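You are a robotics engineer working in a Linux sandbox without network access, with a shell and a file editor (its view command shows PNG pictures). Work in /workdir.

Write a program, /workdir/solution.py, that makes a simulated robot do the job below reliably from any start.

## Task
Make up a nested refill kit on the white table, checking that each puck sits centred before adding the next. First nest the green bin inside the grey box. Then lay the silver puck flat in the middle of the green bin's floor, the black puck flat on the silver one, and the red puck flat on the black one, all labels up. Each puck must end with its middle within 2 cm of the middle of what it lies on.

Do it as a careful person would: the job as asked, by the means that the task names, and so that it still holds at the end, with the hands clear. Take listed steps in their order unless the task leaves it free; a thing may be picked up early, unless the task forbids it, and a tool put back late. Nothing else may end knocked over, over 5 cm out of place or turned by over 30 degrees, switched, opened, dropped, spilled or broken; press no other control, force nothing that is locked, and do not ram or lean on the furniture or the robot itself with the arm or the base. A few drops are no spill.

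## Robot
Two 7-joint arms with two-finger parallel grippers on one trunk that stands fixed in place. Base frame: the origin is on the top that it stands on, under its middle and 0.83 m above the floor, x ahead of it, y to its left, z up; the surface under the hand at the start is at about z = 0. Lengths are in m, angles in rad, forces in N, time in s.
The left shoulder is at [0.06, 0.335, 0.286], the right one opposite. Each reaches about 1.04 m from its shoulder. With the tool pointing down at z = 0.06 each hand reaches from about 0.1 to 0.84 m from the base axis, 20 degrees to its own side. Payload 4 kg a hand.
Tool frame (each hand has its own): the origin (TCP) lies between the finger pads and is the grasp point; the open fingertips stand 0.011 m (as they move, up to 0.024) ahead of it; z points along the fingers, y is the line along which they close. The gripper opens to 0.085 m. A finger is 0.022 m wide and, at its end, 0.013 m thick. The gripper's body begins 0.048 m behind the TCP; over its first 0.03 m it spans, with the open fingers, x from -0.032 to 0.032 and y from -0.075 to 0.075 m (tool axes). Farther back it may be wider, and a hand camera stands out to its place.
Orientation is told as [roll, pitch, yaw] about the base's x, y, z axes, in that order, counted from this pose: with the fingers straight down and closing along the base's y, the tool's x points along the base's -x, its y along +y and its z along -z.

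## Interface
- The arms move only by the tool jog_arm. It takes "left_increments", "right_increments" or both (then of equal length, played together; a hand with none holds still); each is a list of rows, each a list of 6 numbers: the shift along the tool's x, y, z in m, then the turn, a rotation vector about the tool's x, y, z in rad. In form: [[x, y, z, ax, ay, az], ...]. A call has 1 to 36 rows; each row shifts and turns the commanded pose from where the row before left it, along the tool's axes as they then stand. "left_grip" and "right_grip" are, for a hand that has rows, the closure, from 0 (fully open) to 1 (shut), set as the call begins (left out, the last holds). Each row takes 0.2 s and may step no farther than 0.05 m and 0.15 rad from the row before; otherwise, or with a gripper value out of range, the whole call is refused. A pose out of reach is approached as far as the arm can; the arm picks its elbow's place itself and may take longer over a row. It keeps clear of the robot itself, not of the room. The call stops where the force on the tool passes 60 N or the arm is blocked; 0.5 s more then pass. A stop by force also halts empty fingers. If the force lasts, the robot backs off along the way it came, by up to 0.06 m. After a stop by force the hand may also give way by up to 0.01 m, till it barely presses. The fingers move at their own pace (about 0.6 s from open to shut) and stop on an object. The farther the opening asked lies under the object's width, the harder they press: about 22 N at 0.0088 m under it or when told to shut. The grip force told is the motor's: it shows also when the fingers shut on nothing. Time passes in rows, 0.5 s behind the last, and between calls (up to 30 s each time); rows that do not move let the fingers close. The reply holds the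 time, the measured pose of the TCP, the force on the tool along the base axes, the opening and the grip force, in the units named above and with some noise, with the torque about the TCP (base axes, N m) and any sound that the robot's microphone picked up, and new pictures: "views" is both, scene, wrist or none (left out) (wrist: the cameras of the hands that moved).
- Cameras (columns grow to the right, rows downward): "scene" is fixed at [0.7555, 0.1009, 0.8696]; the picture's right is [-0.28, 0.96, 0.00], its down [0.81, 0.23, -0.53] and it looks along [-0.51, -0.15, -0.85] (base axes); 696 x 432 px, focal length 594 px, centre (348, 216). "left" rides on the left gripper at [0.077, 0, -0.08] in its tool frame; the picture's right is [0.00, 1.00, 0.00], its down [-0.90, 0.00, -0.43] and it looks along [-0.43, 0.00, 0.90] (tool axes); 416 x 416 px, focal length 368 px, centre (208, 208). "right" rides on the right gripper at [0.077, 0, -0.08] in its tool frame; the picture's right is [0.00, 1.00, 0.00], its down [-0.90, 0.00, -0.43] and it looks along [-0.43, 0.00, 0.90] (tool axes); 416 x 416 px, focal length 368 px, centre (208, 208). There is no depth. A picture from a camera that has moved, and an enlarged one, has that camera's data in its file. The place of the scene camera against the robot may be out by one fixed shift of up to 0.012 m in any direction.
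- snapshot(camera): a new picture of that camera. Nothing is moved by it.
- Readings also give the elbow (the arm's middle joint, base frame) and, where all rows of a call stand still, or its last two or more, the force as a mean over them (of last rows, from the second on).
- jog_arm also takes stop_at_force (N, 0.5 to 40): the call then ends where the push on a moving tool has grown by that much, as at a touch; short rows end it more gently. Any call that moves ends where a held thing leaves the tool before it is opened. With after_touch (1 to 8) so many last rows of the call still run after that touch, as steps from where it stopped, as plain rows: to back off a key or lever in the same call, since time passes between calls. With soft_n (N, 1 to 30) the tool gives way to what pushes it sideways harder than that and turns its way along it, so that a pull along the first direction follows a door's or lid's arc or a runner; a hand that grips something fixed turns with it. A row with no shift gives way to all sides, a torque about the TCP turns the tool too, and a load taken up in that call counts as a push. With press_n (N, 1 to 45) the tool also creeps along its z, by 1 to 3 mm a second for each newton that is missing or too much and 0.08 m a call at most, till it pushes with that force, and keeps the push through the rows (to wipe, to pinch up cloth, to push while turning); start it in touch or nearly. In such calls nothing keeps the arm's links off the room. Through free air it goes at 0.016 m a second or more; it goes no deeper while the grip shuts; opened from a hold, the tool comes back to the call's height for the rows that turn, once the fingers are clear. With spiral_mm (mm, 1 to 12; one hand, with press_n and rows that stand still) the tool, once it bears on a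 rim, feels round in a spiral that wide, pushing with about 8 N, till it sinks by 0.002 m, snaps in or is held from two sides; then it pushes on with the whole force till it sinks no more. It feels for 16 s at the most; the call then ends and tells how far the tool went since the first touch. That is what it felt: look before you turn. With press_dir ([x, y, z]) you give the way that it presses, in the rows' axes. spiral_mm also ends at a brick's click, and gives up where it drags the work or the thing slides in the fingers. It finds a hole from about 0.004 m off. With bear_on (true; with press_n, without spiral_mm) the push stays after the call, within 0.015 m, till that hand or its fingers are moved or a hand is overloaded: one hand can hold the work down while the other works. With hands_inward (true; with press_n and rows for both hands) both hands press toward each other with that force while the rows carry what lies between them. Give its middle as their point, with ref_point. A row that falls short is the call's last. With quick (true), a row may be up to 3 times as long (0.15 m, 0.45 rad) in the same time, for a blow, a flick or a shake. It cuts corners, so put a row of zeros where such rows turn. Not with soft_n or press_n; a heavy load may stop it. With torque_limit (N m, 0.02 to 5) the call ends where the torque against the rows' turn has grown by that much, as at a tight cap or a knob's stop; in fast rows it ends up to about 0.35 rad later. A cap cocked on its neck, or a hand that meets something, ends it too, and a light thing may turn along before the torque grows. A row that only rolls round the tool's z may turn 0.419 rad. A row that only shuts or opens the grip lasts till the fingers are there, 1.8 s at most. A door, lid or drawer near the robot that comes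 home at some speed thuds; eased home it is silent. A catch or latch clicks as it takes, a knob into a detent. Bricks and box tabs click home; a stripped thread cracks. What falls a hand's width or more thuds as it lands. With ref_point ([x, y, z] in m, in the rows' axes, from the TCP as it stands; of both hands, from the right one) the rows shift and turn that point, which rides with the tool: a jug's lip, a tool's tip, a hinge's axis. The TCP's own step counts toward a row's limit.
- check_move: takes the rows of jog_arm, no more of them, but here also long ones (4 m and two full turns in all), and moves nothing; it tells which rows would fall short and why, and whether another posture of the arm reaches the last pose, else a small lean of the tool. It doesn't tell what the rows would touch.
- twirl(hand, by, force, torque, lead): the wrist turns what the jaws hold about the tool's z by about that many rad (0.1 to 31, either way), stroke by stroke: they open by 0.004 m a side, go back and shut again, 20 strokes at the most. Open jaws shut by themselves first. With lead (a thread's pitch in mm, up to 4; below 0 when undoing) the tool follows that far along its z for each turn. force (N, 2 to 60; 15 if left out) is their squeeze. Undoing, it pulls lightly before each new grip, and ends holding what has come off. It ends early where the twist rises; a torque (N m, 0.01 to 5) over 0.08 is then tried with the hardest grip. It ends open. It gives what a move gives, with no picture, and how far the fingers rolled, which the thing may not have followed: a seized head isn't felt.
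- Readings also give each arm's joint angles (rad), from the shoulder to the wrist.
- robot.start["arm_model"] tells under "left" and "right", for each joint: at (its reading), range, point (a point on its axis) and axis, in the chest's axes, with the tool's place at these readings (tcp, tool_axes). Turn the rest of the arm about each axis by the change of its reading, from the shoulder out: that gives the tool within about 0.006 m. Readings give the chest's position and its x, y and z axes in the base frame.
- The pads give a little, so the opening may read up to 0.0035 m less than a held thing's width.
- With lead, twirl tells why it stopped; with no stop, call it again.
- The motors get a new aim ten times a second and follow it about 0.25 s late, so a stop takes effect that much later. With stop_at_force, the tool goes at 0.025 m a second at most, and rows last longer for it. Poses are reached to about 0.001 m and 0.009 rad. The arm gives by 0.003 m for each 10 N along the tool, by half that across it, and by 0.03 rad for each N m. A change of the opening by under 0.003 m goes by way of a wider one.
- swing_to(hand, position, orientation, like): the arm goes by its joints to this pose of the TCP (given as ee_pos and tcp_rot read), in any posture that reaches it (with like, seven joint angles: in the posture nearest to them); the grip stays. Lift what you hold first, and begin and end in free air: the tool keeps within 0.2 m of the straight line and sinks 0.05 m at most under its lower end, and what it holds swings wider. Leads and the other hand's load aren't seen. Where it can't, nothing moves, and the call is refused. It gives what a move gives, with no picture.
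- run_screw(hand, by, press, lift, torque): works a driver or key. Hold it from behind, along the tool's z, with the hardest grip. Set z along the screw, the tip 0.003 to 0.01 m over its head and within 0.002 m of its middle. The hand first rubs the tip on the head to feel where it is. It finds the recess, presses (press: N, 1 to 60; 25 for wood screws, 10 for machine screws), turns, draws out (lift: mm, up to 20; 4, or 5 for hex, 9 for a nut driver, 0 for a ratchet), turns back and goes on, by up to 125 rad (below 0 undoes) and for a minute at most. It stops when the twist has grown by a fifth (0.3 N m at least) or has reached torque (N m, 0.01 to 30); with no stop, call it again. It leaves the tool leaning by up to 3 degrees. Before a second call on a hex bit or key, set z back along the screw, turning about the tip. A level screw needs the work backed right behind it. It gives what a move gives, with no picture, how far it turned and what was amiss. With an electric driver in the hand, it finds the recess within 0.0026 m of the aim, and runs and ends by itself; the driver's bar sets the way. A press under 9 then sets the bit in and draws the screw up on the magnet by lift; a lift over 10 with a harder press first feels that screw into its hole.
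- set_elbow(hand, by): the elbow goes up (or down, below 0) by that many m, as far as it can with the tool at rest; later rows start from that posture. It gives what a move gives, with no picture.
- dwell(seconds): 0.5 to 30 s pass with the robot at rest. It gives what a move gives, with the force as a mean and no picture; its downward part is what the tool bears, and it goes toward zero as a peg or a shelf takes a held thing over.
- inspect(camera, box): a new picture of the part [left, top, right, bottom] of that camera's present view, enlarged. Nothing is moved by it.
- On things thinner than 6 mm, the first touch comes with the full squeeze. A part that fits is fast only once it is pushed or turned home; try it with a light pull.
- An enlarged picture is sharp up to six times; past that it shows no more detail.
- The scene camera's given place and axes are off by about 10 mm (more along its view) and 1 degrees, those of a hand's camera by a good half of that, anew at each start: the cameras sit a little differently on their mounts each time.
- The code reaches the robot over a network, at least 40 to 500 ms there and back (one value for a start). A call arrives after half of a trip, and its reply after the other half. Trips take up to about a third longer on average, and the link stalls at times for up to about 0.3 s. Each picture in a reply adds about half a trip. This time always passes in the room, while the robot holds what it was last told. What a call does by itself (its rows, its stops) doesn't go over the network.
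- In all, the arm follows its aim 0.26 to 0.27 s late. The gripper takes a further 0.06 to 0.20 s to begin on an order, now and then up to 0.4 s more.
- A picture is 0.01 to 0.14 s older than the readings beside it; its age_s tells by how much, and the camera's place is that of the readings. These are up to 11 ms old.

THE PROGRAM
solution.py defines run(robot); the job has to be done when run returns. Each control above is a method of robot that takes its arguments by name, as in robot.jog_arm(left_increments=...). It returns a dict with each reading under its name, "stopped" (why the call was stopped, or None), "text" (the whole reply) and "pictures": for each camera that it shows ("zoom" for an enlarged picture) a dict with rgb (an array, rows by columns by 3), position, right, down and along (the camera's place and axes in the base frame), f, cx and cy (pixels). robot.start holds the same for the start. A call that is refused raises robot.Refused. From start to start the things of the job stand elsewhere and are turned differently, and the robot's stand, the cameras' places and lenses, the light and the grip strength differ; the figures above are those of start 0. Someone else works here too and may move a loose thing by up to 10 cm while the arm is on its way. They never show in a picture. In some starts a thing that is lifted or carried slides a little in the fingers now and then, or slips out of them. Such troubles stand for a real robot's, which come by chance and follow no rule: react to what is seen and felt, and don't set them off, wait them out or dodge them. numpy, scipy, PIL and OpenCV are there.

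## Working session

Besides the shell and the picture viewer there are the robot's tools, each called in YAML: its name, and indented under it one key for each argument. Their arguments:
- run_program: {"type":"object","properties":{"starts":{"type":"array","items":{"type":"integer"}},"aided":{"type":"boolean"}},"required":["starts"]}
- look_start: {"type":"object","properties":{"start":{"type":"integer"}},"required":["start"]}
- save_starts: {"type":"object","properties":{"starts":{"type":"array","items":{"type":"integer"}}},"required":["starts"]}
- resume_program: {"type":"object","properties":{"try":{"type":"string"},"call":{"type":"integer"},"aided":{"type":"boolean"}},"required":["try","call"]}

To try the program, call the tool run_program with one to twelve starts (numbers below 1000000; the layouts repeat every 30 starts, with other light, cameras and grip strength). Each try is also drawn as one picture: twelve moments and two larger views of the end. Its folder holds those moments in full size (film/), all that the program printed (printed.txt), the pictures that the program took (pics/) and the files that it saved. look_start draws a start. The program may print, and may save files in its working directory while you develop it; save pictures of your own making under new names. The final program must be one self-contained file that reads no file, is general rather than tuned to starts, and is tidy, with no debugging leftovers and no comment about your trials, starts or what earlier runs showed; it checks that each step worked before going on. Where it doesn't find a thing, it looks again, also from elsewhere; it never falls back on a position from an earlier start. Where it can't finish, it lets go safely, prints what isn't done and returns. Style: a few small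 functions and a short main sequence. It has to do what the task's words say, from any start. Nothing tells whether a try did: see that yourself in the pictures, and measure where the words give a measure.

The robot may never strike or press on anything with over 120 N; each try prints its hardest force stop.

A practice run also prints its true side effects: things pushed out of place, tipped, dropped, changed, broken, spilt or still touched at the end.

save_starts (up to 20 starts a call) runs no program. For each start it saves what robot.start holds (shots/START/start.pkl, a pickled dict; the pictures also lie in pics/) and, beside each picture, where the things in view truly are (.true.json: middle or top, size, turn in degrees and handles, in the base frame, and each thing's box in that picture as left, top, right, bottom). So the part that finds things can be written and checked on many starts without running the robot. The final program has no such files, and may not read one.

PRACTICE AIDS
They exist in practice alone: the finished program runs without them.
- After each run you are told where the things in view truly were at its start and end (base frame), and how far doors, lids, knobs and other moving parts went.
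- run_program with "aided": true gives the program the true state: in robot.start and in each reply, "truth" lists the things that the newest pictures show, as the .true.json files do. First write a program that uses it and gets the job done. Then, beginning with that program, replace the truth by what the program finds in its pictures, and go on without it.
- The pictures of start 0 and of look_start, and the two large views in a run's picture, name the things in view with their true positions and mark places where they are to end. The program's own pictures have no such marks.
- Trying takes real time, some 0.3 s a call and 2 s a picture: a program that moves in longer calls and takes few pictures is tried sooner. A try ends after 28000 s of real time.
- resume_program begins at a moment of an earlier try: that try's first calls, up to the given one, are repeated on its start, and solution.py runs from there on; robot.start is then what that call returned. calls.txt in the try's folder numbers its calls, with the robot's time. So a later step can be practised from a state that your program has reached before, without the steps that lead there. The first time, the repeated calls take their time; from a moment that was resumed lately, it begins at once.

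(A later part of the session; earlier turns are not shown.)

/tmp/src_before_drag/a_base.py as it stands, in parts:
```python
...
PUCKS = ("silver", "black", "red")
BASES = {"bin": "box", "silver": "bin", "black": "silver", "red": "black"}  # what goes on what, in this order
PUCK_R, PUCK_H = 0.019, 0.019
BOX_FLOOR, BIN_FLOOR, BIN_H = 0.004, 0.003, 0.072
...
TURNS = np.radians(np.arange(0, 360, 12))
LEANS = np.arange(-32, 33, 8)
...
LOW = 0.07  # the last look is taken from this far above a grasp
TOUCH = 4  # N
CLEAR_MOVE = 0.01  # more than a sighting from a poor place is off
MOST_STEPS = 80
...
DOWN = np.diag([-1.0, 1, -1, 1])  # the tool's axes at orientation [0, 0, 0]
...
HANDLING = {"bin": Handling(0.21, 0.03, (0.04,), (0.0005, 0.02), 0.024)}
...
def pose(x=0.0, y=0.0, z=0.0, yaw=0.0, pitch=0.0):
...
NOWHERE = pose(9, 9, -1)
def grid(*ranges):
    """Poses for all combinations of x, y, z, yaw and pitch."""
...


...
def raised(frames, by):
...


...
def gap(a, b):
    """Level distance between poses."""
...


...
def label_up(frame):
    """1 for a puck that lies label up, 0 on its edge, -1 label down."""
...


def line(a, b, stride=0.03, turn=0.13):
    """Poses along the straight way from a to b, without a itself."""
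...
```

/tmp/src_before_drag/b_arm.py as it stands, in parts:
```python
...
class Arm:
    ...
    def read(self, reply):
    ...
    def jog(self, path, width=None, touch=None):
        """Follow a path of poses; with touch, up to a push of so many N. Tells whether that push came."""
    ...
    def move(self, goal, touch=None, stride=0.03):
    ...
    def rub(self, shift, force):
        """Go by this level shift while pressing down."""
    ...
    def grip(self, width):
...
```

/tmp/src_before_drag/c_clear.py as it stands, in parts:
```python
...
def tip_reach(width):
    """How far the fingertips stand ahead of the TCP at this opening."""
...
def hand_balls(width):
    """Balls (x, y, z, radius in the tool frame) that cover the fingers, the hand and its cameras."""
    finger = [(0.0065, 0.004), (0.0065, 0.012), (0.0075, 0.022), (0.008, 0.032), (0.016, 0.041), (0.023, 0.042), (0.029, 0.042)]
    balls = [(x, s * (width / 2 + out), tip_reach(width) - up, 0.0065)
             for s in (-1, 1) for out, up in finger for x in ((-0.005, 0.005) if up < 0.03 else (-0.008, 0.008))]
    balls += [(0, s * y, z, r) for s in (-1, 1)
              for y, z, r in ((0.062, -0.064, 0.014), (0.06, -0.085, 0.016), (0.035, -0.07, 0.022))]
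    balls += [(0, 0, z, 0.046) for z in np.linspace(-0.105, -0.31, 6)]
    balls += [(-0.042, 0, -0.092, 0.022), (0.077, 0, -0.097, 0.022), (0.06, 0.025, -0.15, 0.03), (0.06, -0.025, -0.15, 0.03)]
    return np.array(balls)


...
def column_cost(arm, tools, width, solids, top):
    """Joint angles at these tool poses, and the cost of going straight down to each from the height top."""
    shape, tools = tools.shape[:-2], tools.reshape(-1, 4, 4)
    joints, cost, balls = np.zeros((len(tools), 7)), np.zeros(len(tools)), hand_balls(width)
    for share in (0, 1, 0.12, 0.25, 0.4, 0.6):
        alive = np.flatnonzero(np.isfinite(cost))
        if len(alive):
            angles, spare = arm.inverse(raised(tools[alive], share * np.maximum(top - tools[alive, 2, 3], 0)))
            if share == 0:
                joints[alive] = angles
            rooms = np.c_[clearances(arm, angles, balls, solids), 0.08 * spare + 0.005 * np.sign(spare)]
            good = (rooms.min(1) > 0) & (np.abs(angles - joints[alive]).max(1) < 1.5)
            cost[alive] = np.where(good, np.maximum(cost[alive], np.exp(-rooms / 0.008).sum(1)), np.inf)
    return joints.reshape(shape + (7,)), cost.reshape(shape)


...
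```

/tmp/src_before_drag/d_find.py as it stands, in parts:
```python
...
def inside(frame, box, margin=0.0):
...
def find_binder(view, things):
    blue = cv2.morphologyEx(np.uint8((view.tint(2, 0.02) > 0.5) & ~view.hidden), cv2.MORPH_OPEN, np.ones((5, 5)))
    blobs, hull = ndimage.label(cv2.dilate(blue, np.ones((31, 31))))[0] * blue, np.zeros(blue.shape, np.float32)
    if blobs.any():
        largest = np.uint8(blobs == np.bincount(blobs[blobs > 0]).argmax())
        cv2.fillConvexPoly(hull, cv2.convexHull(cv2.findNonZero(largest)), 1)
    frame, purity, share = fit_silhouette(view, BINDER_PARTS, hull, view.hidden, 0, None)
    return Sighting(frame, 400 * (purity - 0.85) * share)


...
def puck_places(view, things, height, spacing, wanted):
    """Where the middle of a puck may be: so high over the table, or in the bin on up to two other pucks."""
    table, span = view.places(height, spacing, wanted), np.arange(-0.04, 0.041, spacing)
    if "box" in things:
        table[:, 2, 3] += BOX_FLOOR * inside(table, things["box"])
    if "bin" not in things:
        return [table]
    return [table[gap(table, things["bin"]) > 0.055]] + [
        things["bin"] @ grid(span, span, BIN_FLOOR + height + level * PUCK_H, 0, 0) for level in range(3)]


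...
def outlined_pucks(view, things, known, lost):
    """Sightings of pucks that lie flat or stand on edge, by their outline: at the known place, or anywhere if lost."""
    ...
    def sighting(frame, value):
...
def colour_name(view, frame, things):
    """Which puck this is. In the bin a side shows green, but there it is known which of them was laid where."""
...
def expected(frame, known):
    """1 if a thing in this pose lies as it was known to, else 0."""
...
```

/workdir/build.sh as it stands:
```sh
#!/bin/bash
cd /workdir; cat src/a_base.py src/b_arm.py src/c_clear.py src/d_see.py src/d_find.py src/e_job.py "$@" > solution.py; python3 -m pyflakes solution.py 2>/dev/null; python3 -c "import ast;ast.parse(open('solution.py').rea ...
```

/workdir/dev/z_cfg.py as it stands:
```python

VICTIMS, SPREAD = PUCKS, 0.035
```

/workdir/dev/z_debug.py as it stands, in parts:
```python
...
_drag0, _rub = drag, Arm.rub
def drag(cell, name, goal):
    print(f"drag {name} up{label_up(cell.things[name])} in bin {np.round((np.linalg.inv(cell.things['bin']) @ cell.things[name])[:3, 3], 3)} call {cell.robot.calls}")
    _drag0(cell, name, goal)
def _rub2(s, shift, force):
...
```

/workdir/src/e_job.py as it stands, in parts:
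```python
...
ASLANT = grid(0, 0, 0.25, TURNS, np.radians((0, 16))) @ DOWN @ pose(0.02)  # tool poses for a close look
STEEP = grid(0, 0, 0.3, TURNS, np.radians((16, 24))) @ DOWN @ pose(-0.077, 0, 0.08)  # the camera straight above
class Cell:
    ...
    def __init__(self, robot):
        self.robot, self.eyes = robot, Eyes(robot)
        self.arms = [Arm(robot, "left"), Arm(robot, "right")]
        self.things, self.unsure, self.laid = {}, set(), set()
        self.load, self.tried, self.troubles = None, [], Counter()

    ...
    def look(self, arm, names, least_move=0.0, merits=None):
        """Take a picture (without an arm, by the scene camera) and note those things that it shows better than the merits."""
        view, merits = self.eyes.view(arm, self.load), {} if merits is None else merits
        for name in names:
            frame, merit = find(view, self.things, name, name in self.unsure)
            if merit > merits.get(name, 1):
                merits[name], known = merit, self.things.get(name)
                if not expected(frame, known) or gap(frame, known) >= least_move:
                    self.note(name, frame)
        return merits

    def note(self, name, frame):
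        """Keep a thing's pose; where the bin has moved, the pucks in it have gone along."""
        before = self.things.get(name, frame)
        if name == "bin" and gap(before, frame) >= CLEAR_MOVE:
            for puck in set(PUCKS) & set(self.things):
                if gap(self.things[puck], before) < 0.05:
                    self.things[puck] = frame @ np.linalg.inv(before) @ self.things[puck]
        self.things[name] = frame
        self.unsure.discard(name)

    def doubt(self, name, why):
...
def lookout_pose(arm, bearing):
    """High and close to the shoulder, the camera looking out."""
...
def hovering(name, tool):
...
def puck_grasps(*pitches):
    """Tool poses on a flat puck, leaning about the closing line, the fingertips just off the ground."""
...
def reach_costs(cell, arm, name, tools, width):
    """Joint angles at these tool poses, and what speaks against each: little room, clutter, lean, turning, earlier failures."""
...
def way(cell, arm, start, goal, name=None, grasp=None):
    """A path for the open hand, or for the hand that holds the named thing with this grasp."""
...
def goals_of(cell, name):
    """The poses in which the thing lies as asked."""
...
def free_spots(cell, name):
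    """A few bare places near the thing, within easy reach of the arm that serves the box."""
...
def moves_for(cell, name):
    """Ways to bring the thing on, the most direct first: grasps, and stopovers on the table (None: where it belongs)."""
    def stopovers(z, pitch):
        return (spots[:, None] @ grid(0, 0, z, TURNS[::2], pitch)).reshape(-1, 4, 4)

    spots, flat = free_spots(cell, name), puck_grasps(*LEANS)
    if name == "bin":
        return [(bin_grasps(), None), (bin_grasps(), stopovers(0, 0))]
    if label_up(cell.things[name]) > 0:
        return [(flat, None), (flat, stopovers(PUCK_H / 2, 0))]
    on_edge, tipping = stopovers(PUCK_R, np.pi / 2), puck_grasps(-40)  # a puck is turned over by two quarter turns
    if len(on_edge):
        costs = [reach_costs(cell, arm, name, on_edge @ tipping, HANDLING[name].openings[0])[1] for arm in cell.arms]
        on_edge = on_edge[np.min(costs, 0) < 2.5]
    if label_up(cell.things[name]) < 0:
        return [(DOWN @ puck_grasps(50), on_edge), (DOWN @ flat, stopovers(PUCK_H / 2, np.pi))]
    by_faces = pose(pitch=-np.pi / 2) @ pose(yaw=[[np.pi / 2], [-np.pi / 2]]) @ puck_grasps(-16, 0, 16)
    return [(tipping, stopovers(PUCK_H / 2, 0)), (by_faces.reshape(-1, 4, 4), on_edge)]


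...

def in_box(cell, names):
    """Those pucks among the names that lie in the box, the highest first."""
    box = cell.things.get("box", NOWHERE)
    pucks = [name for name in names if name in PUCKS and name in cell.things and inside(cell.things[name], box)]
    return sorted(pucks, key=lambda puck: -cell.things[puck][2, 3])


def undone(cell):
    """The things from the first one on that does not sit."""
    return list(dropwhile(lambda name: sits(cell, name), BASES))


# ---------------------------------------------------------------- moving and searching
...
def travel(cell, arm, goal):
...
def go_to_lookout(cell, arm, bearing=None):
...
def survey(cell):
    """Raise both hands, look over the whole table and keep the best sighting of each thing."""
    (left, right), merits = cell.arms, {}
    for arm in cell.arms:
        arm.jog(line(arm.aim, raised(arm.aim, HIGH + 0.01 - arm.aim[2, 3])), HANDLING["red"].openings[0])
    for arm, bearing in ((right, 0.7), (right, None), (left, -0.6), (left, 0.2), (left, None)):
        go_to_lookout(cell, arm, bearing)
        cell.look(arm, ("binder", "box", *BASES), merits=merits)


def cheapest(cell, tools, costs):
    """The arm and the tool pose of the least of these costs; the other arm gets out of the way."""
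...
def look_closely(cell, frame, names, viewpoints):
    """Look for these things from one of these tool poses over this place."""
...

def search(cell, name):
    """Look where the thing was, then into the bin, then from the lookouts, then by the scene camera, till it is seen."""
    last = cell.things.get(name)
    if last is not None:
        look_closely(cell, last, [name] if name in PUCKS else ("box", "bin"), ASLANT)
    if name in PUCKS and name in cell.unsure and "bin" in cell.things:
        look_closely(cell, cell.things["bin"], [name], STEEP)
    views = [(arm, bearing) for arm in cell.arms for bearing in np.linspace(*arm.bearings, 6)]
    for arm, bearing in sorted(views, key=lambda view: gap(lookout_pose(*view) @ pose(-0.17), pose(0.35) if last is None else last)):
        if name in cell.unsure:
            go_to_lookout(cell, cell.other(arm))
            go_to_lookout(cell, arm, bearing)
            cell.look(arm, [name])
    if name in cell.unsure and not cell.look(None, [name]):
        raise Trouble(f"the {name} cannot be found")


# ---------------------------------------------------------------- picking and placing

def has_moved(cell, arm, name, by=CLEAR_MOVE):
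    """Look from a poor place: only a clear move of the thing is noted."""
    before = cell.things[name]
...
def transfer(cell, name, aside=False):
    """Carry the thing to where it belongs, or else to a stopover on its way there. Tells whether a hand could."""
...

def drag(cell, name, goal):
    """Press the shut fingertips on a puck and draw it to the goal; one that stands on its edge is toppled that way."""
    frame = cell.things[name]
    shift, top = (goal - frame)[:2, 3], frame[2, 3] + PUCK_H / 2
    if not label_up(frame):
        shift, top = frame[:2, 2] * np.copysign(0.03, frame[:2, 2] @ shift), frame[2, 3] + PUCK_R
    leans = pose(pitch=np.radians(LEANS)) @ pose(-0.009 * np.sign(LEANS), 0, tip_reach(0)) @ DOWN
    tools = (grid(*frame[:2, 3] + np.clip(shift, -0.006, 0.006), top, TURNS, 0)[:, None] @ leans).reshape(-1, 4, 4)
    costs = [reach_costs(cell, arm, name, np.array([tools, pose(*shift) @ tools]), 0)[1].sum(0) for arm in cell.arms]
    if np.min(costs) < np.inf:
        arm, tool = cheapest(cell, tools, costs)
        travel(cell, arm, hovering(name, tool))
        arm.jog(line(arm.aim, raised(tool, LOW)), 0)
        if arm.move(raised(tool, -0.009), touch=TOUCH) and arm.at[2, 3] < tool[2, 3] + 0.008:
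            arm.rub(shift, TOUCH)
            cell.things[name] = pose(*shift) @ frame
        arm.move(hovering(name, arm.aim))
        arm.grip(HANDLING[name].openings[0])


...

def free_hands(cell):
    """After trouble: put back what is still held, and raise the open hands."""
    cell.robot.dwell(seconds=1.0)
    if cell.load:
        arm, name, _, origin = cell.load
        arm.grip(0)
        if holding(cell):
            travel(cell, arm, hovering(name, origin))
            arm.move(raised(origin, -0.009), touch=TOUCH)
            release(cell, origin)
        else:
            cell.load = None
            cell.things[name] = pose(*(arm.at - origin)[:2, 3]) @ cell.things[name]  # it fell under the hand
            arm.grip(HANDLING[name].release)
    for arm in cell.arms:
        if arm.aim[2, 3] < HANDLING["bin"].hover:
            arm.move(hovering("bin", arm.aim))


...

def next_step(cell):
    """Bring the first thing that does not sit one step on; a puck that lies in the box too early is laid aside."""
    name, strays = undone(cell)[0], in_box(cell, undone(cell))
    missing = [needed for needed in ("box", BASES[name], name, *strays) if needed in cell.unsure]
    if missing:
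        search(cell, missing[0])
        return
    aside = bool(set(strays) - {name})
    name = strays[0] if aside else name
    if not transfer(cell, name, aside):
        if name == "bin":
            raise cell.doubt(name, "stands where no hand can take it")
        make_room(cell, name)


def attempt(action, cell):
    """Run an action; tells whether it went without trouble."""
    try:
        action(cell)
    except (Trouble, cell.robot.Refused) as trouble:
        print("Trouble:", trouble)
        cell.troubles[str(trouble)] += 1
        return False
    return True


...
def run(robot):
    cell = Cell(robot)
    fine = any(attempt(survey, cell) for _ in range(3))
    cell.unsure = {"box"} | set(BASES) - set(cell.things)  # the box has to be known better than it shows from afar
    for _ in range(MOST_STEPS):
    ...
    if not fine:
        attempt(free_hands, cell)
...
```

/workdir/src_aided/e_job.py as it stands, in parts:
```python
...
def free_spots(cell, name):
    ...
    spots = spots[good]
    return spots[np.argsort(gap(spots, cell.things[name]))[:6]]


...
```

```bash
cd /workdir && python3 - <<'E'
p='src/e_job.py'; s=open(p).read()
def rep(a,b):
    global s
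    assert s.count(a)==1,(a,s.count(a)); s=s.replace(a,b)
def between(a,b,new):
    global s
    i=s.index(a); j=s.index(b,i); s=s[:i]+new+s[j:]
between("def search(cell, name):","# ---------------------------------------------------------------- picking",'''def search(cell, name):
    """Look where the thing was, into the bin, from the lookouts and by the scene camera. Tells whether it was found."""
    last, names = cell.things.get(name, NOWHERE), [name] if name in PUCKS else ("box", "bin")
    look_closely(cell, last, names, ASLANT)
    if name in PUCKS and name in cell.unsure:
        look_closely(cell, cell.things.get("bin", NOWHERE), names, STEEP)
    views = [(arm, bearing) for arm in cell.arms for bearing in np.linspace(*arm.bearings, 6)]
    for arm, bearing in sorted(views, key=lambda view: gap(lookout_pose(*view) @ pose(-0.17), last)) + [(None, None)]:
        if name not in cell.unsure:
            break
        for each in sorted(cell.arms, key=lambda each: each is arm):
            go_to_lookout(cell, each, bearing if each is arm else None)
        if cell.look(arm, [name]):
            cell.unsure.add(name)  # a sighting from afar has to hold from close by
            look_closely(cell, cell.things[name], names, ASLANT)
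        if name in cell.unsure:
            cell.things[name] = last
    return name not in cell.unsure


''')
between("def drag(cell, name, goal):","def free_hands(cell):",'''def drag(cell, name, goals):
    """Press the shut fingertips on a puck and draw it toward the nearest goal. On its edge it rolls only a little way."""
    frame = cell.things[name]
    shift = (min(goals, key=lambda goal: gap(goal, frame), default=frame) - frame)[:2, 3]
    touch, leans = (*np.clip(shift, -0.006, 0.006), PUCK_H / 2), LEANS
    if not label_up(frame):
        across, along = shift @ frame[:2, 1:3]
        shift = frame[:2, 1:3] @ (np.clip(2 * across, -0.022, 0.022), along)
        touch, leans = (*frame[:2, 2] * np.clip(along, -0.004, 0.004), PUCK_R), [0]
    tips = pose(pitch=np.radians(leans)) @ pose(-0.009 * np.sign(leans), 0, tip_reach(0)) @ DOWN
    tools = (grid(*frame[:3, 3] + touch, TURNS, 0)[:, None] @ tips).reshape(-1, 4, 4)
    costs = [reach_costs(cell, arm, name, np.array([tools, pose(*shift) @ tools]), 0)[1].sum(0) for arm in cell.arms]
    if np.min(costs) < np.inf and np.linalg.norm(shift) > 0.004:
        arm, tool = cheapest(cell, tools, costs)
        travel(cell, arm, hovering(name, tool))
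        arm.jog(line(arm.aim, raised(tool, LOW)), 0)
        cell.unsure |= {name, "bin"}
        if arm.move(raised(tool, -0.009), touch=TOUCH) and arm.at[2, 3] < tool[2, 3] + 0.008:
            arm.rub(shift, RUB)
            cell.things[name] = pose(*shift) @ frame
        arm.move(hovering(name, arm.aim))
        arm.grip(HANDLING[name].openings[0])


def unpack(cell, name):
    """Lay aside the topmost thing that is in the box with this puck. Tells whether a hand could."""
    others = [thing for thing in in_box(cell, BASES) if thing != name and (thing in PUCKS or not in_bin(cell, name))]
    return bool(others) and transfer(cell, others[0], aside=True)


def make_room(cell, name):
    """Drag a puck that no hand can take into the open; of two in the bin, one goes to a corner."""
    others = [puck for puck in in_box(cell, PUCKS) if puck != name]
    if not in_box(cell, [name]):
        drag(cell, name, free_spots(cell, name))
    elif not in_bin(cell, name):
        drag(cell, name, [cell.things["box"]])
    elif not others:
        drag(cell, name, goals_of(cell, "silver"))
    else:
        drag(cell, name, cell.things["bin"] @ grid((-0.03, 0.032), (-0.027, 0.027), 0, 0, 0))
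        drag(cell, others[0], goals_of(cell, "silver"))


''')
between("def in_box(cell, names):","def undone(cell):",'''def in_box(cell, names):
    """Those of the things that are in the box or were lost near it, the highest first."""
    box = cell.things["box"]
    names = [name for name in names if inside(cell.things[name], box, 0.1 * (name in cell.unsure))]
    return sorted(names, key=lambda name: -cell.things[name][2, 3])


def in_bin(cell, name):
    return name not in cell.unsure and gap(cell.things[name], cell.things["bin"]) < 0.055


''')
between("def next_step(cell):","def attempt(action, cell):",'''def next_step(cell):
    """Bring the first thing that does not sit one step on; a puck that lies in the box too early is laid aside."""
    name, strays = undone(cell)[0], in_box(cell, set(undone(cell)) - {"bin"})
    missing = [needed for needed in ("box", BASES[name], name, *strays) if needed in cell.unsure]
    aside = bool(set(strays) - {name})
    name = missing[0] if missing else strays[0] if aside else name
    if search(cell, name) if missing else transfer(cell, name, aside):
        return
    if name in strays and unpack(cell, name):
        return
    if name in PUCKS and not missing:
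        make_room(cell, name)
    raise cell.doubt(name, "cannot be found" if missing else "was out of the fingers' reach")


''')
rep('''    by_faces = pose(pitch=-np.pi / 2) @ pose(yaw=[[np.pi / 2], [-np.pi / 2]]) @ puck_grasps(-16, 0, 16)
    return [(tipping, stopovers(PUCK_H / 2, 0)), (by_faces.reshape(-1, 4, 4), on_edge)]''',
'''    from_above = pose(pitch=-np.pi / 2) @ pose(yaw=np.radians([[0], [90], [180], [270]])) @ puck_grasps(-16, 0, 16)
    return [(tipping, stopovers(PUCK_H / 2, 0)), (from_above.reshape(-1, 4, 4), on_edge)]''')
rep("self.things, self.unsure, self.laid = {}, set(), set()",'self.things, self.unsure, self.laid = dict.fromkeys(THINGS, NOWHERE), set(THINGS), set()')
rep('''merits[name], known = merit, self.things.get(name)''','''merits[name], known = merit, self.things[name]''')
rep('''        before = self.things.get(name, frame)
        if name == "bin" and gap(before, frame) >= CLEAR_MOVE:
            for puck in set(PUCKS) & set(self.things):
                if gap(self.things[puck], before) < 0.05:
                    self.things[puck] = frame @ np.linalg.inv(before) @ self.things[puck]
''','''        before = self.things[name]
        if name == "bin" and gap(before, frame) >= CLEAR_MOVE:
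            for puck in PUCKS:
                if puck in self.laid and gap(self.things[puck], before) < 0.05:
                    self.things[puck] = frame @ np.linalg.inv(before) @ self.things[puck]
''')
rep('''cell.look(arm, ("binder", "box", *BASES), merits=merits)''','''cell.look(arm, THINGS, merits=merits)''')
rep('''    cell.unsure = {"box"} | set(BASES) - set(cell.things)  # the box''','''    cell.unsure.add("box")  # the box''')
rep('''cell.things.get(name, NOWHERE), [name] if''','''cell.things[name], [name] if''')
rep('''cell.things.get("bin", NOWHERE), names''','''cell.things["bin"], names''')
open(p,'w').write(s)

p='src/a_base.py'; s=open(p).read()
rep('''PUCK_R, PUCK_H =''','''THINGS = ("binder", "box", *BASES)  # the tall blue binder is only to be kept clear of
PUCK_R, PUCK_H =''')
rep("TOUCH = 4  # N\n","TOUCH, RUB = 4, 2.5  # N\n")
open(p,'w').write(s)

p='src/c_clear.py'; s=open(p).read()
rep('''    """Balls (x, y, z, radius in the tool frame) that cover the fingers, the hand and its cameras."""''','''    """Balls (x, y, z, radius in the tool frame) that cover the fingers and what they close on, the hand and its cameras."""''')
rep('''    balls += [(0, s * y, z, r) for s in (-1, 1)
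              for y, z, r in ((0.062, -0.064, 0.014), (0.06, -0.085, 0.016), (0.035, -0.07, 0.022))]
''','''    wide = [(0.3 * width, 0, 0.009), (0.062, -0.064, 0.014), (0.06, -0.085, 0.016), (0.035, -0.07, 0.022)]
    balls += [(0, s * y, z, r) for s in (-1, 1) for y, z, r in wide]
''')
open(p,'w').write(s)
E
grep -n "things.get\|in things\|is None\|is not None" src/d_find.py src/e_job.py src/d_see.py
```

```text
src/d_find.py:11:    return 0 if known is None else np.minimum(unlike(frames, known), 0.05)
src/d_find.py:23:    if known is not None:
src/d_find.py:42:    green, hidden, known, box = view.tint(1, 0.08), view.hidden, things.get("bin"), things.get("box", NOWHERE)
src/d_find.py:43:    nested = known is not None and inside(known, box)
src/d_find.py:49:    if frame is not None:
src/d_find.py:66:    image, known = np.where(covered, np.nan, np.minimum(view.shade, view.table_shade - 0.1)), things.get("box")
src/d_find.py:68:    if known is not None:
src/d_find.py:120:    if "box" in things:
src/d_find.py:122:    if "bin" not in things:
src/d_find.py:140:    seeds += [things[name][None] for name in PUCKS if name in things and label_up(things[name]) > 0]
src/d_find.py:189:    if "bin" in things and gap(frame, things["bin"]) < 0.055:
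src/d_find.py:190:        tone = top.mean() / white + 0.12 * (expected(frame, things.get("silver")) - expected(frame, things.get("black")))
src/d_find.py:196:    return int(known is not None and gap(frame, known) < 0.02 and abs((frame - known)[2, 3]) < 0.008 and label_up(frame) == label_up(known))
src/d_find.py:202:        return sighting.merit + TRUST * expected(sighting.frame, things.get(colour_name(view, sighting.frame, things)))
src/d_find.py:206:        known = things.get(name, NOWHERE)
src/d_find.py:223:    return Sighting(frame, 0 if frame is None else merit + TRUST * expected(frame, things.get(name)))
src/d_find.py:234:        if arm is None:
src/e_job.py:33:        view, merits = self.eyes.view(arm, self.load), {} if merits is None else merits
src/e_job.py:113:        if way(cell, plan.arm, above, hovering(name, plan.put), name, plan.grasp) is not None and (
src/e_job.py:114:                lined_up(plan.arm.aim, above) or way(cell, plan.arm, plan.arm.aim, above) is not None):
src/e_job.py:197:    if path is None:
src/e_job.py:204:    goal = lookout_pose(arm, arm.rest if bearing is None else bearing)
src/e_job.py:334:        tools = (goals_of(cell, name) if stopovers is None else stopovers) @ grasp
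src/e_job.py:341:        if stopovers is None:
src/e_job.py:346:    tool = approach(cell, arm, name, best_tool(), aim, "bin" if name in PUCKS and stopovers is None else None)
src/e_job.py:365:        return best_plan(cell, name, grasps, goals_of(cell, name) if stopovers is None else stopovers, arms)
src/e_job.py:368:        plan = None if aside and stopovers is None else plan_for(cell.arms)
src/d_see.py:211:    found, _, whole = match(view, view.colour if image is None else image, edges, rule, frames, reach)
```

```bash
cd /workdir && cp /tmp/src_before_drag/c_clear.py src/c_clear.py && python3 - <<'E'
def rep(a,b):
    global s
    assert s.count(a)==1,(a,s.count(a)); s=s.replace(a,b)
p='src/c_clear.py'; s=open(p).read()
rep('''    joints, cost, balls = np.zeros((len(tools), 7)), np.zeros(len(tools)), hand_balls(width)
''','''    joints, cost = np.zeros((len(tools), 7)), np.zeros(len(tools))
    balls = np.r_[hand_balls(width), [(0, s * 0.3 * width, 0, 0.009) for s in (-1, 1)]]  # no wall between the fingers either
''')
open(p,'w').write(s)
p='src/d_find.py'; s=open(p).read()
rep("return 0 if known is None else np.minimum","return np.minimum")
rep('''    if known is not None:
        seeds''','''    if known is not NOWHERE:
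        seeds''')
rep('''things.get("bin"), things.get("box", NOWHERE)
    nested = known is not None and''','''things["bin"], things["box"]
    nested = known is not NOWHERE and''')
rep("view.hidden, 0, None)","view.hidden, 0, NOWHERE)")
rep('''things.get("box")
''','''things["box"]
''')
rep('''    if known is not None:
        spots''','''    if known is not NOWHERE:
        spots''')
rep('''    if "box" in things:
        table[:, 2, 3] += BOX_FLOOR * inside(table, things["box"])
    if "bin" not in things:
        return [table]
''','''    table[:, 2, 3] += BOX_FLOOR * inside(table, things["box"])
''')
rep("if name in things and label_up","if label_up")
rep('''if "bin" in things and gap''','''if gap''')
rep('''things.get("silver")) - expected(frame, things.get("black")))''','''things["silver"]) - expected(frame, things["black"]))''')
rep("int(known is not None and gap","int(gap")
rep("things.get(colour_name(view, sighting.frame, things)))","things[colour_name(view, sighting.frame, things)])")
rep('''        known = things.get(name, NOWHERE)
        if lost or label_up(known) < 1:
            yield from outlined_pucks(view, things, known, lost)''','''        if lost or label_up(things[name]) < 1:
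            yield from outlined_pucks(view, things, things[name], lost)''')
rep("things.get(name)))","things[name]))")
open(p,'w').write(s)
p='src/e_job.py'; s=open(p).read()
rep('''    touch, leans = (*np.clip(shift''','''    shift *= 0.06 / max(np.linalg.norm(shift), 0.06)
    touch, leans = (*np.clip(shift''')
open(p,'w').write(s)
E
sed -n 28,42p src/e_job.py; cat dev/t30.py | head -40
```

```text
        found = MAST + [rod(*link) for link in zip(chain, chain[1:], (0.07, 0.08, 0.08, 0.11))]
        return found + [solid for name, frame in self.things.items() if name != without for solid in solids_of(name, frame)]

    def look(self, arm, names, least_move=0.0, merits=None):
        """Take a picture (without an arm, by the scene camera) and note those things that it shows better than the merits."""
        view, merits = self.eyes.view(arm, self.load), {} if merits is None else merits
        for name in names:
            frame, merit = find(view, self.things, name, name in self.unsure)
            if merit > merits.get(name, 1):
                merits[name], known = merit, self.things[name]
                if not expected(frame, known) or gap(frame, known) >= least_move:
                    self.note(name, frame)
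        return merits

    def note(self, name, frame):
exec(open('/workdir/dev/vlib.py').read())
from multiprocessing import Pool
_T,_L=outlined_pucks,labelled_pucks; CACHE={}
def outlined_pucks(view,*a):
    if CACHE.get('v') is not view: CACHE.update(v=view,r=_T(view,*a))
    return CACHE['r']
def job(run):
    L=[]; last={}
    for n,v in views(run):
        last.update(v['out'])
        if v['held'] or v['cam']=='scene' or (not run.startswith('011') and n>5 and not(run.endswith('35') and n>33)) or n>50: continue
        v,view=any_view(run,n)
        if armof(v)[0][2,3]<0.06: continue
        th={k:f for k,f in v['known'].items() if k in('bin','box')}
        if run.endswith('93') and n>=33: last['red']=v['known']['red']; last['red_tilt']=180; last['silver']=v['known']['silver']; last['silver_tilt']=180;last['black']=v['known']['black']; last['black_tilt']=90
        for k in PUCKS:
            if k not in last: continue
            tr,tilt=last[k],last[k+'_tilt']; f,m=find(view,th,k,True)
            vis=edge_share(view,PUCK_EDGES,tr[None],0.002,bare_outside,1.0*view.hidden)[0]
            L.append(dict(tag=f"{run[9:]}:{n} z{view.frame[2,3]:.2f} {k} t{tilt}",run=run,n=n,f=f,m=m,vis=vis,tilt=tilt,d=np.linalg.norm((f-tr)[:3,3]) if f is not None else 9,up=label_up(f) if f is not None else None,near=gap(view.frame,tr)))
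    return L
if __name__=='__main__':
    with Pool(2) as p: R=sum(p.map(job,['011_start90','011_start93','009_start35','010_start60','010_start71','009_start54','011_start96','011_start104','010_start66']),[])
    F=lambda A:' | '.join(f"{r['tag']} u{r['up']} d{r['d']*1000:.0f}"+('' if r['f'] is None else str(np.round(r['f'][:3,3],2))) for r in A)
    for tl in (0,90,180):
        A=[r for r in R if abs(r['tilt']-tl)<15 and r['vis']>0.9 and r['near']<0.4]; want={0:1,90:0,180:-1}[tl]
        print(tl,len(A),'ok',sum(r['d']<0.025 and r['up']==want for r in A)); print('  attitude',F([r for r in A if r['d']<0.025 and r['up']!=want])); print('  missed',F([r for r in A if r['f'] is None]))
    print('ghosts',F([r for r in R if r['f'] is not None and r['d']>0.025]))
```

```bash
cd /workdir && python3 - <<'E'
def rep(a,b):
    global s
    assert s.count(a)==1,(a,s.count(a)); s=s.replace(a,b)
p='src/e_job.py'; s=open(p).read()
rep("dict.fromkeys(THINGS, NOWHERE), set(THINGS), set()","dict.fromkeys(THINGS, NOWHERE), set(), set()")
rep('''    cell.unsure.add("box")  # the box has to be known better than it shows from afar
''','''    cell.unsure = {name for name in BASES if cell.things[name] is NOWHERE} | {"box"}  # the box needs a close look
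''')
open(p,'w').write(s)
p='dev/t30.py'; s=open(p).read()
rep("th={k:f for k,f in v['known'].items() if k in('bin','box')}","th=dict.fromkeys(THINGS,NOWHERE); th.update({k:f for k,f in v['known'].items() if k in('bin','box')})")
open(p,'w').write(s)
p='dev/z_debug.py'; s=open(p).read()
rep('''def drag(cell, name, goal):''','''def drag(cell, name, goals):''')
rep('''_drag0(cell, name, goal)''','''_drag0(cell, name, goals)''')
open(p,'w').write(s)
E
export OMP_NUM_THREADS=1 OPENBLAS_NUM_THREADS=1; python3 dev/mock.py "range(1,30,5)" "[1]" | cut -c1-170; timeout 450 python3 dev/t30.py | cut -c1-400; ./build.sh dev/z_debug.py dev/z_cfg.py dev/z_drop.py
```

```text
 1 1 silver ok T=177 cpu=29 (0.018, 'cross screwdriver right jog t=75') bin:r/1.6/p0 silver:r/2.6/p0 black:l/3.5/p-8 red:l/1.5/p8 
 6 1 bin ok T=148 cpu=29 (0.02, 'mast right jog t=92') bin:r/1.4/p0 silver:r/2.3/p0 black:r/3.1/p8 red:r/1.3/p8 
11 1 box ok T=177 cpu=24 (0.015, 'cross screwdriver left jog t=73') bin:l/0.5/p0 silver:l/2.6/p0 black:l/4.6/p-32 red:l/3.4/p-32 
16 1 silver ok T=172 cpu=26 (0.007, 'mast right jog t=113') bin:r/1.0/p0 silver:r/2.3/p0 black:r/4.1/p-16 red:r/2.8/p-32 
21 1 black ok T=167 cpu=35 (0.014, 'mast right jog t=119') bin:r/1.3/p0 silver:r/2.5/p0 black:r/3.1/p8 red:r/1.5/p8 
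26 1 black ok T=183 cpu=26 (0.018, 'binder left jog t=58') bin:l/1.1/p-16 silver:r/2.8/p0 black:r/3.3/p-8 red:r/1.6/p-16 
0 67 ok 65
  attitude 90:20 z0.16 red t0 u-1 d2[ 0.31 -0.4   0.01]
  missed 35:34 z0.21 red t0 uNone d9000
90 36 ok 33
  attitude 90:29 z0.50 red t90 u1 d15[ 0.37 -0.44  0.01]
  missed 93:21 z0.52 black t90 uNone d9000 | 93:35 z0.52 black t90 uNone d9000
180 36 ok 32
  attitude 
  missed 90:44 z0.16 silver t180 uNone d9000
ghosts 90:33 z0.32 black t90 u0 d423[ 0.5  -0.49  0.02] | 90:34 z0.50 black t90 u0 d329[ 0.56 -0.34  0.02] | 93:21 z0.52 silver t180 u1 d182[0.4  0.01 0.01] | 93:35 z0.52 silver t180 u1 d181[0.4  0.01 0.01] | 93:36 z0.52 red t180 u1 d314[ 0.56 -0.37  0.01] | 35:39 z0.28 silver t0 u0 d312[ 0.06 -0.29  0.02] | 60:5 z0.33 silver t0 u0 d391[0.35 0.22 0.04] | 96:2 z0.52 black t0 u0 d433[0.22 0.35 0.02]
 1387  8344 67652 solution.py
```

run_program:
  starts: [121,122,125,126,128,129,130,132,133,136,139,143]
  aided: true

```text
start 121: the program ran to its end; ended at 845 s after 285 calls; force stops 0; side effects: black puck doesn't lie flat; picture: runs/017_start121/film.png
truly, at the start (base frame, m): parts bin middle [0.286, 0.316, 0.036], turned 31.0 degrees; spare box top [0.213, -0.001, 0.004], turned 163.0 degrees; puck middle [0.375, -0.238, 0.01], turned -23.0 degrees; puck middle [-0.001, -0.11, 0.01], turned 177.0 degrees; puck middle [0.308, -0.264, 0.01], turned 179.0 degrees; ring binder middle [0.55, 0.4, 0.159], turned -90.0 degrees; cross screwdriver middle [0.445, -0.25, 0.015], turned -84.0 degrees; clipboard middle [0.545, 0.1, 0.009], turned 0.0 degrees; parts box middle [0.213, -0.001, 0.03], turned 163.0 degrees
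truly, at the end (base frame, m): parts bin middle [0.223, 0.011, 0.04], turned 64.0 degrees; puck middle [0.32, 0.208, 0.01], turned 150.0 degrees
truly, parts that move: spray bottle trigger turns from 0 (shut) to 20 (open) degrees: -0 at the start, -0 to -0 on the way, -0 at the end
Trouble: the bin is not in the fingers
Trouble: dropped red [0.017 0.024]
Trouble: the black cannot be taken as planned
Trouble: the black was out of the fingers' reach
Trouble: the black is not where it was
Trouble: the black is not in the fingers
Trouble: the black was out of the fingers' reach
Trouble: the black was out of the fingers' reach
Trouble: the black was out of the fingers' reach
NOT DONE: the silver does not sit on the bin.
NOT DONE: the black does not sit on the silver.
NOT DONE: the red does not sit on the black.

start 122: the program ran to its end; ended at 312 s after 118 calls; force stops 0; side effects: none; picture: runs/017_start122/film.png
truly, at the start (base frame, m): parts bin middle [0.302, 0.422, 0.036], turned -178.0 degrees; spare box top [0.224, -0.111, 0.004], turned 80.0 degrees; puck middle [0.443, -0.068, 0.01], turned -18.0 degrees; first green parts bin top [0.303, 0.422, 0.003], turned -178.0 degrees; puck middle [0.153, 0.016, 0.01], turned 72.0 degrees; puck middle [0.302, -0.266, 0.01], turned 125.0 degrees; ring binder middle [0.55, 0.5, 0.159], turned -90.0 degrees; clipboard middle [0.61, 0.149, 0.009], turned 0.0 degrees; parts box middle [0.224, -0.111, 0.03], turned 80.0 degrees; cross screwdriver middle [0.51, -0.201, 0.015], turned -84.0 degrees
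truly, at the end (base frame, m): parts bin middle [0.225, -0.103, 0.04], turned -13.0 degrees; spare box top [0.224, -0.111, 0.004], turned 80.0 degrees; puck middle [0.215, -0.101, 0.017], turned 11.0 degrees; first green parts bin top [0.224, -0.102, 0.007], turned -13.0 degrees; puck middle [0.215, -0.101, 0.036], turned 107.0 degrees; puck middle [0.218, -0.1, 0.054], turned 101.0 degrees; spray bottle trigger middle [0.47, -0.583, 0.225], turned to -0.0 degrees (shut 0.0, open 20.0)
truly, parts that move: spray bottle trigger turns from 0 (shut) to 20 (open) degrees: -0 at the start, -0 to -0 on the way, -0 at the end
Trouble: dropped silver [-0.   -0.03]
Trouble: the silver was out of the fingers' reach

start 125: the program ran to its end; ended at 735 s after 241 calls; force stops 0; side effects: none; picture: runs/017_start125/film.png
truly, at the start (base frame, m): parts bin middle [0.232, 0.393, 0.036], turned -74.0 degrees; spare box top [0.223, -0.015, 0.004], turned -84.0 degrees; puck middle [0.378, -0.062, 0.01], turned -171.0 degrees; first green parts bin top [0.231, 0.394, 0.003], turned -74.0 degrees; puck middle [0.074, -0.112, 0.01], turned 45.0 degrees; puck middle [0.204, -0.233, 0.01], turned -2.0 degrees; ring binder middle [0.55, 0.4, 0.159], turned -90.0 degrees; cross screwdriver middle [0.51, -0.303, 0.015], turned -84.0 degrees; parts box middle [0.223, -0.015, 0.03], turned -84.0 degrees; clipboard middle [0.61, 0.047, 0.009], turned 0.0 degrees
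truly, at the end (base frame, m): parts bin middle [0.225, -0.014, 0.04], turned 6.0 degrees; spare box top [0.223, -0.015, 0.004], turned -84.0 degrees; puck middle [0.198, -0.004, 0.026], turned -48.0 degrees; first green parts bin top [0.225, -0.014, 0.007], turned 6.0 degrees; puck middle [0.074, -0.112, 0.01], turned 45.0 degrees; puck middle [0.204, -0.233, 0.01], turned -2.0 degrees
Trouble: dropped silver [-0.02  -0.003]
Trouble: the silver was out of the fingers' reach
Trouble: stopped in row 6 (right hand): the held thing left the tool; 
Trouble: the silver is not where it was
Trouble: the silver was out of the fingers' reach
Trouble: the right hand fell short
Trouble: the right hand fell short
Trouble: the right hand fell short
Trouble: the right hand fell short
NOT DONE: the silver does not sit on the bin.
NOT DONE: the black does not sit on the silver.
NOT DONE: the red does not sit on the black.

start 126: the program ran to its end; ended at 531 s after 199 calls; force stops 0; side effects: none; picture: runs/017_start126/film.png
truly, at the start (base frame, m): parts bin middle [0.237, 0.277, 0.036], turned 116.0 degrees; spare box top [0.284, 0.009, 0.004], turned -4.0 degrees; puck middle [0.446, -0.106, 0.01], turned -146.0 degrees; first green parts bin top [0.238, 0.277, 0.003], turned 116.0 degrees; puck middle [0.119, -0.066, 0.01], turned 3.0 degrees; puck middle [0.41, -0.202, 0.01], turned -123.0 degrees; ring binder middle [0.55, 0.45, 0.159], turned -90.0 degrees; parts box middle [0.284, 0.009, 0.03], turned -4.0 degrees; clipboard middle [0.61, 0.092, 0.009], turned 0.0 degrees; cross screwdriver middle [0.51, -0.258, 0.015], turned -84.0 degrees
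truly, at the end (base frame, m): parts bin middle [0.275, 0.013, 0.04], turned 87.0 degrees; spare box top [0.284, 0.009, 0.004], turned -4.0 degrees; puck middle [0.274, 0.002, 0.017], turned 24.0 degrees; first green parts bin top [0.275, 0.012, 0.007], turned 87.0 degrees; puck middle [0.273, 0.0, 0.036], turned 16.0 degrees; puck middle [0.274, 0.0, 0.054], turned -157.0 degrees
truly, parts that move: spray bottle trigger turns from 0 (shut) to 20 (open) degrees: -0 at the start, -0 to -0 on the way, -0 at the end
Trouble: dropped silver [-0.025  0.024]
Trouble: the silver was out of the fingers' reach
Trouble: the silver is not where it was
Trouble: the silver was out of the fingers' reach
Trouble: the silver is not where it was
Trouble: the silver is not where it was

start 128: the program ran to its end; ended at 609 s after 223 calls; force stops 0; side effects: black puck was dropped, not set down; picture: runs/017_start128/film.png
truly, at the start (base frame, m): parts bin middle [0.187, 0.314, 0.036], turned -93.0 degrees; spare box top [0.218, 0.019, 0.004], turned -23.0 degrees; puck middle [0.209, -0.239, 0.01], turned 91.0 degrees; first green parts bin top [0.187, 0.315, 0.003], turned -93.0 degrees; puck middle [0.093, -0.173, 0.01], turned 127.0 degrees; puck middle [0.188, -0.308, 0.01], turned -6.0 degrees; cross screwdriver middle [0.362, -0.15, 0.015], turned -84.0 degrees; hex key set middle [0.55, -0.4, 0.014], turned -100.0 degrees; clipboard middle [0.462, 0.2, 0.009], turned 0.0 degrees; parts box middle [0.218, 0.019, 0.03], turned -23.0 degrees
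truly, at the end (base frame, m): parts bin middle [0.213, 0.014, 0.04], turned -115.0 degrees; spare box top [0.218, 0.019, 0.004], turned -23.0 degrees; puck middle [0.22, 0.021, 0.017], turned 97.0 degrees; first green parts bin top [0.213, 0.015, 0.007], turned -115.0 degrees; puck middle [0.221, 0.019, 0.036], turned -120.0 degrees; puck middle [0.212, 0.018, 0.054], turned -40.0 degrees; spray bottle trigger middle [0.47, -0.583, 0.225], turned to -0.0 degrees (shut 0.0, open 20.0)
truly, parts that move: spray bottle trigger turns from 0 (shut) to 20 (open) degrees: -0 at the start, -0 to -0 on the way, -0 at the end
Trouble: dropped black [ 0.023 -0.025]
Trouble: stopped in row 5 (left hand): the held thing left the tool; t
Trouble: the black was out of the fingers' reach
Trouble: the black was out of the fingers' reach
Trouble: the black was out of the fingers' reach

start 129: the program ran to its end; ended at 630 s after 267 calls; force stops 0; side effects: red puck was dropped, not set down; picture: runs/017_start129/film.png
truly, at the start (base frame, m): parts bin middle [0.258, 0.294, 0.036], turned 9.0 degrees; spare box top [0.343, 0.113, 0.004], turned -78.0 degrees; puck middle [0.428, -0.155, 0.01], turned -161.0 degrees; first green parts bin top [0.257, 0.294, 0.003], turned 9.0 degrees; puck middle [0.13, -0.026, 0.01], turned 129.0 degrees; puck middle [0.201, -0.337, 0.01], turned 103.0 degrees; cross screwdriver middle [0.51, -0.152, 0.015], turned -84.0 degrees; parts box middle [0.343, 0.113, 0.03], turned -78.0 degrees; ring binder middle [0.55, 0.4, 0.159], turned -90.0 degrees
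truly, at the end (base frame, m): parts bin middle [0.349, 0.117, 0.04], turned 12.0 degrees; spare box top [0.343, 0.113, 0.004], turned -78.0 degrees; puck middle [0.34, 0.113, 0.017], turned 163.0 degrees; first green parts bin top [0.348, 0.117, 0.007], turned 12.0 degrees; puck middle [0.34, 0.112, 0.036], turned 30.0 degrees; puck middle [0.341, 0.113, 0.054], turned 28.0 degrees
Trouble: dropped red [-0.009 -0.008]
Trouble: the silver is not clear for the fingers
Trouble: the red was out of the fingers' reach
Trouble: the red was out of the fingers' reach

start 130: the program ran to its end; ended at 421 s after 160 calls; force stops 0; side effects: black puck was dropped, not set down; black puck doesn't lie flat; picture: runs/017_start130/film.png
truly, at the start (base frame, m): parts bin middle [0.103, 0.176, 0.036], turned -18.0 degrees; spare box top [0.383, -0.014, 0.004], turned -9.0 degrees; puck middle [0.591, -0.119, 0.01], turned 38.0 degrees; puck middle [0.142, 0.017, 0.01], turned 111.0 degrees; puck middle [0.374, -0.404, 0.01], turned -121.0 degrees; cross screwdriver middle [0.51, -0.214, 0.015], turned -84.0 degrees; parts box middle [0.383, -0.014, 0.03], turned -9.0 degrees; ring binder middle [0.55, 0.4, 0.159], turned -90.0 degrees
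truly, at the end (base frame, m): parts bin middle [0.379, -0.016, 0.04], turned -100.0 degrees; puck middle [0.22, -0.029, 0.01], turned 72.0 degrees; first green parts bin top [0.379, -0.015, 0.007], turned -100.0 degrees; puck middle [0.389, -0.016, 0.026], turned 125.0 degrees; puck middle [0.374, -0.404, 0.01], turned -121.0 degrees
Trouble: dropped black [0.019 0.008]
Trouble: the silver cannot be taken as planned
Trouble: the black was out of the fingers' reach
Trouble: the black was out of the fingers' reach
Trouble: the black was out of the fingers' reach
Trouble: the black was out of the fingers' reach
NOT DONE: the bin does not sit on the box.
NOT DONE: the silver does not sit on the bin.
NOT DONE: the black does not sit on the silver.
NOT DONE: the red does not sit on the black.

start 132: the program ran to its end; ended at 654 s after 265 calls; force stops 0; side effects: red puck was dropped, not set down; picture: runs/017_start132/film.png
truly, at the start (base frame, m): parts bin middle [0.217, 0.437, 0.036], turned -115.0 degrees; spare box top [0.266, 0.032, 0.004], turned -8.0 degrees; puck middle [0.348, -0.202, 0.01], turned 119.0 degrees; puck middle [0.104, -0.065, 0.01], turned -42.0 degrees; puck middle [0.215, -0.394, 0.01], turned 115.0 degrees; ring binder middle [0.5, 0.4, 0.159], turned -90.0 degrees; clipboard middle [0.56, 0.142, 0.009], turned 0.0 degrees; parts box middle [0.266, 0.032, 0.03], turned -8.0 degrees; cross screwdriver middle [0.46, -0.208, 0.015], turned -84.0 degrees
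truly, at the end (base frame, m): parts bin middle [0.266, 0.021, 0.04], turned -99.0 degrees; spare box top [0.266, 0.032, 0.004], turned -8.0 degrees; puck middle [0.267, 0.03, 0.017], turned 115.0 degrees; first green parts bin top [0.266, 0.022, 0.007], turned -99.0 degrees; puck middle [0.27, 0.028, 0.036], turned -59.0 degrees; puck middle [0.27, 0.031, 0.054], turned -169.0 degrees; ring binder middle [0.5, 0.4, 0.159], turned -90.0 degrees
truly, parts that move: spray bottle trigger turns from 0 (shut) to 20 (open) degrees: -0 at the start, -0 to -0 on the way, -0 at the end
Trouble: stopped in row 7 (left hand): the held thing left the tool; t
Trouble: stopped in row 7 (right hand): the held thing left the tool; 
Trouble: dropped red [ 0.01  -0.035]
Trouble: the silver cannot be taken as planned
Trouble: the red was out of the fingers' reach
Trouble: the red was out of the fingers' reach
Trouble: the red was out of the fingers' reach

start 133: the program ran to its end; ended at 560 s after 198 calls; force stops 0; side effects: red puck was dropped, not set down; red puck doesn't lie flat; picture: runs/017_start133/film.png
truly, at the start (base frame, m): parts bin middle [0.218, 0.331, 0.036], turned 30.0 degrees; spare box top [0.327, -0.001, 0.004], turned -158.0 degrees; puck middle [0.294, -0.18, 0.01], turned 118.0 degrees; puck middle [0.109, -0.089, 0.01], turned 96.0 degrees; puck middle [0.209, -0.202, 0.01], turned -157.0 degrees; ring binder middle [0.55, 0.5, 0.159], turned -90.0 degrees; clipboard middle [0.61, 0.142, 0.009], turned 0.0 degrees; parts box middle [0.327, -0.001, 0.03], turned -158.0 degrees; cross screwdriver middle [0.51, -0.208, 0.015], turned -84.0 degrees
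truly, at the end (base frame, m): parts bin middle [0.328, -0.004, 0.04], turned -68.0 degrees; spare box top [0.327, -0.001, 0.004], turned -158.0 degrees; puck middle [0.327, 0.005, 0.017], turned 94.0 degrees; first green parts bin top [0.328, -0.003, 0.007], turned -68.0 degrees; puck middle [0.349, -0.026, 0.017], turned -137.0 degrees; puck middle [0.305, 0.023, 0.027], turned -168.0 degrees; spray bottle trigger middle [0.47, -0.583, 0.225], turned to -0.0 degrees (shut 0.0, open 20.0)
truly, parts that move: spray bottle trigger turns from 0 (shut) to 20 (open) degrees: -0 at the start, -0 to -0 on the way, -0 at the end
Trouble: stopped in row 12 (right hand): the held thing left the tool;
Trouble: the black is not in the fingers
Trouble: the black is not in the fingers
Trouble: dropped red [-0.028  0.031]
Trouble: the black cannot be taken as planned
Trouble: the red was out of the fingers' reach
Trouble: the red was out of the fingers' reach
Trouble: the red was out of the fingers' reach
Trouble: the red was out of the fingers' reach
NOT DONE: the black does not sit on the silver.
NOT DONE: the red does not sit on the black.

start 136: the program ran to its end; ended at 364 s after 139 calls; force stops 0; side effects: none; picture: runs/017_start136/film.png
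truly, at the start (base frame, m): parts bin middle [0.313, 0.241, 0.036], turned -30.0 degrees; puck middle [0.417, -0.094, 0.01], turned 129.0 degrees; first green parts bin top [0.313, 0.241, 0.003], turned -30.0 degrees; puck middle [0.139, -0.001, 0.01], turned 178.0 degrees; puck middle [0.176, -0.28, 0.01], turned -82.0 degrees; ring binder middle [0.55, 0.4, 0.159], turned -90.0 degrees; cross screwdriver middle [0.51, -0.172, 0.015], turned -84.0 degrees; parts box middle [0.141, 0.146, 0.03], turned 0.0 degrees
truly, at the end (base frame, m): parts bin middle [0.144, 0.144, 0.04], turned -90.0 degrees; spare box top [0.141, 0.146, 0.004], turned 0.0 degrees; puck middle [0.142, 0.151, 0.017], turned 76.0 degrees; first green parts bin top [0.144, 0.144, 0.007], turned -90.0 degrees; puck middle [0.15, 0.157, 0.035], turned -117.0 degrees; puck middle [0.153, 0.16, 0.054], turned -139.0 degrees
Trouble: dropped silver [ 0.026 -0.021]
Trouble: the silver was out of the fingers' reach
Trouble: the silver is not clear for the fingers

start 139: the program ran to its end; ended at 530 s after 211 calls; force stops 0; side effects: black puck was dropped, not set down; picture: runs/017_start139/film.png
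truly, at the start (base frame, m): parts bin middle [0.246, 0.39, 0.036], turned 115.0 degrees; spare box top [0.283, 0.096, 0.004], turned -131.0 degrees; puck middle [0.325, -0.258, 0.01], turned 81.0 degrees; first green parts bin top [0.246, 0.389, 0.003], turned 115.0 degrees; puck middle [0.205, -0.065, 0.01], turned 111.0 degrees; puck middle [0.297, -0.324, 0.01], turned -76.0 degrees; ring binder middle [0.55, 0.45, 0.159], turned -90.0 degrees; cross screwdriver middle [0.51, -0.122, 0.015], turned -84.0 degrees; parts box middle [0.283, 0.096, 0.03], turned -131.0 degrees; clipboard middle [0.61, 0.228, 0.009], turned 0.0 degrees
truly, at the end (base frame, m): parts bin middle [0.29, 0.09, 0.04], turned -40.0 degrees; spare box top [0.283, 0.096, 0.004], turned -131.0 degrees; puck middle [0.283, 0.098, 0.017], turned 26.0 degrees; first green parts bin top [0.289, 0.091, 0.007], turned -40.0 degrees; puck middle [0.285, 0.098, 0.036], turned -74.0 degrees; puck middle [0.285, 0.099, 0.054], turned 11.0 degrees; spray bottle trigger middle [0.47, -0.633, 0.225], turned to -0.0 degrees (shut 0.0, open 20.0)
truly, parts that move: spray bottle trigger turns from 0 (shut) to 20 (open) degrees: -0 at the start, -0 to -0 on the way, -0 at the end
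Trouble: dropped black [-0.019 -0.005]
Trouble: the black was out of the fingers' reach
Trouble: the black was out of the fingers' reach
Trouble: stopped in row 7 (right hand): the held thing left the tool;

start 143: the program ran to its end; ended at 467 s after 189 calls; force stops 0; side effects: black puck was dropped, not set down; picture: runs/017_start143/film.png
truly, at the start (base frame, m): parts bin middle [0.301, 0.335, 0.036], turned 0.0 degrees; spare box top [0.169, 0.065, 0.004], turned -153.0 degrees; puck middle [0.403, -0.207, 0.01], turned -147.0 degrees; first green parts bin top [0.3, 0.335, 0.003], turned 0.0 degrees; puck middle [0.294, -0.393, 0.01], turned -134.0 degrees; puck middle [0.385, -0.416, 0.01], turned 52.0 degrees; ring binder middle [0.55, 0.4, 0.159], turned -90.0 degrees; clipboard middle [0.61, 0.155, 0.009], turned 0.0 degrees; parts box middle [0.169, 0.065, 0.03], turned -153.0 degrees; cross screwdriver middle [0.51, -0.195, 0.015], turned -84.0 degrees
truly, at the end (base frame, m): parts bin middle [0.165, 0.07, 0.04], turned 117.0 degrees; spare box top [0.169, 0.065, 0.004], turned -153.0 degrees; puck middle [0.167, 0.062, 0.017], turned -69.0 degrees; first green parts bin top [0.166, 0.07, 0.007], turned 117.0 degrees; puck middle [0.166, 0.061, 0.036], turned -59.0 degrees; puck middle [0.168, 0.062, 0.054], turned 133.0 degrees
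truly, parts that move: spray bottle trigger turns from 0 (shut) to 20 (open) degrees: -0 at the start, -0 to -0 on the way, -0 at the end
Trouble: dropped black [-0.01   0.011]
Trouble: the black was out of the fingers' reach
```

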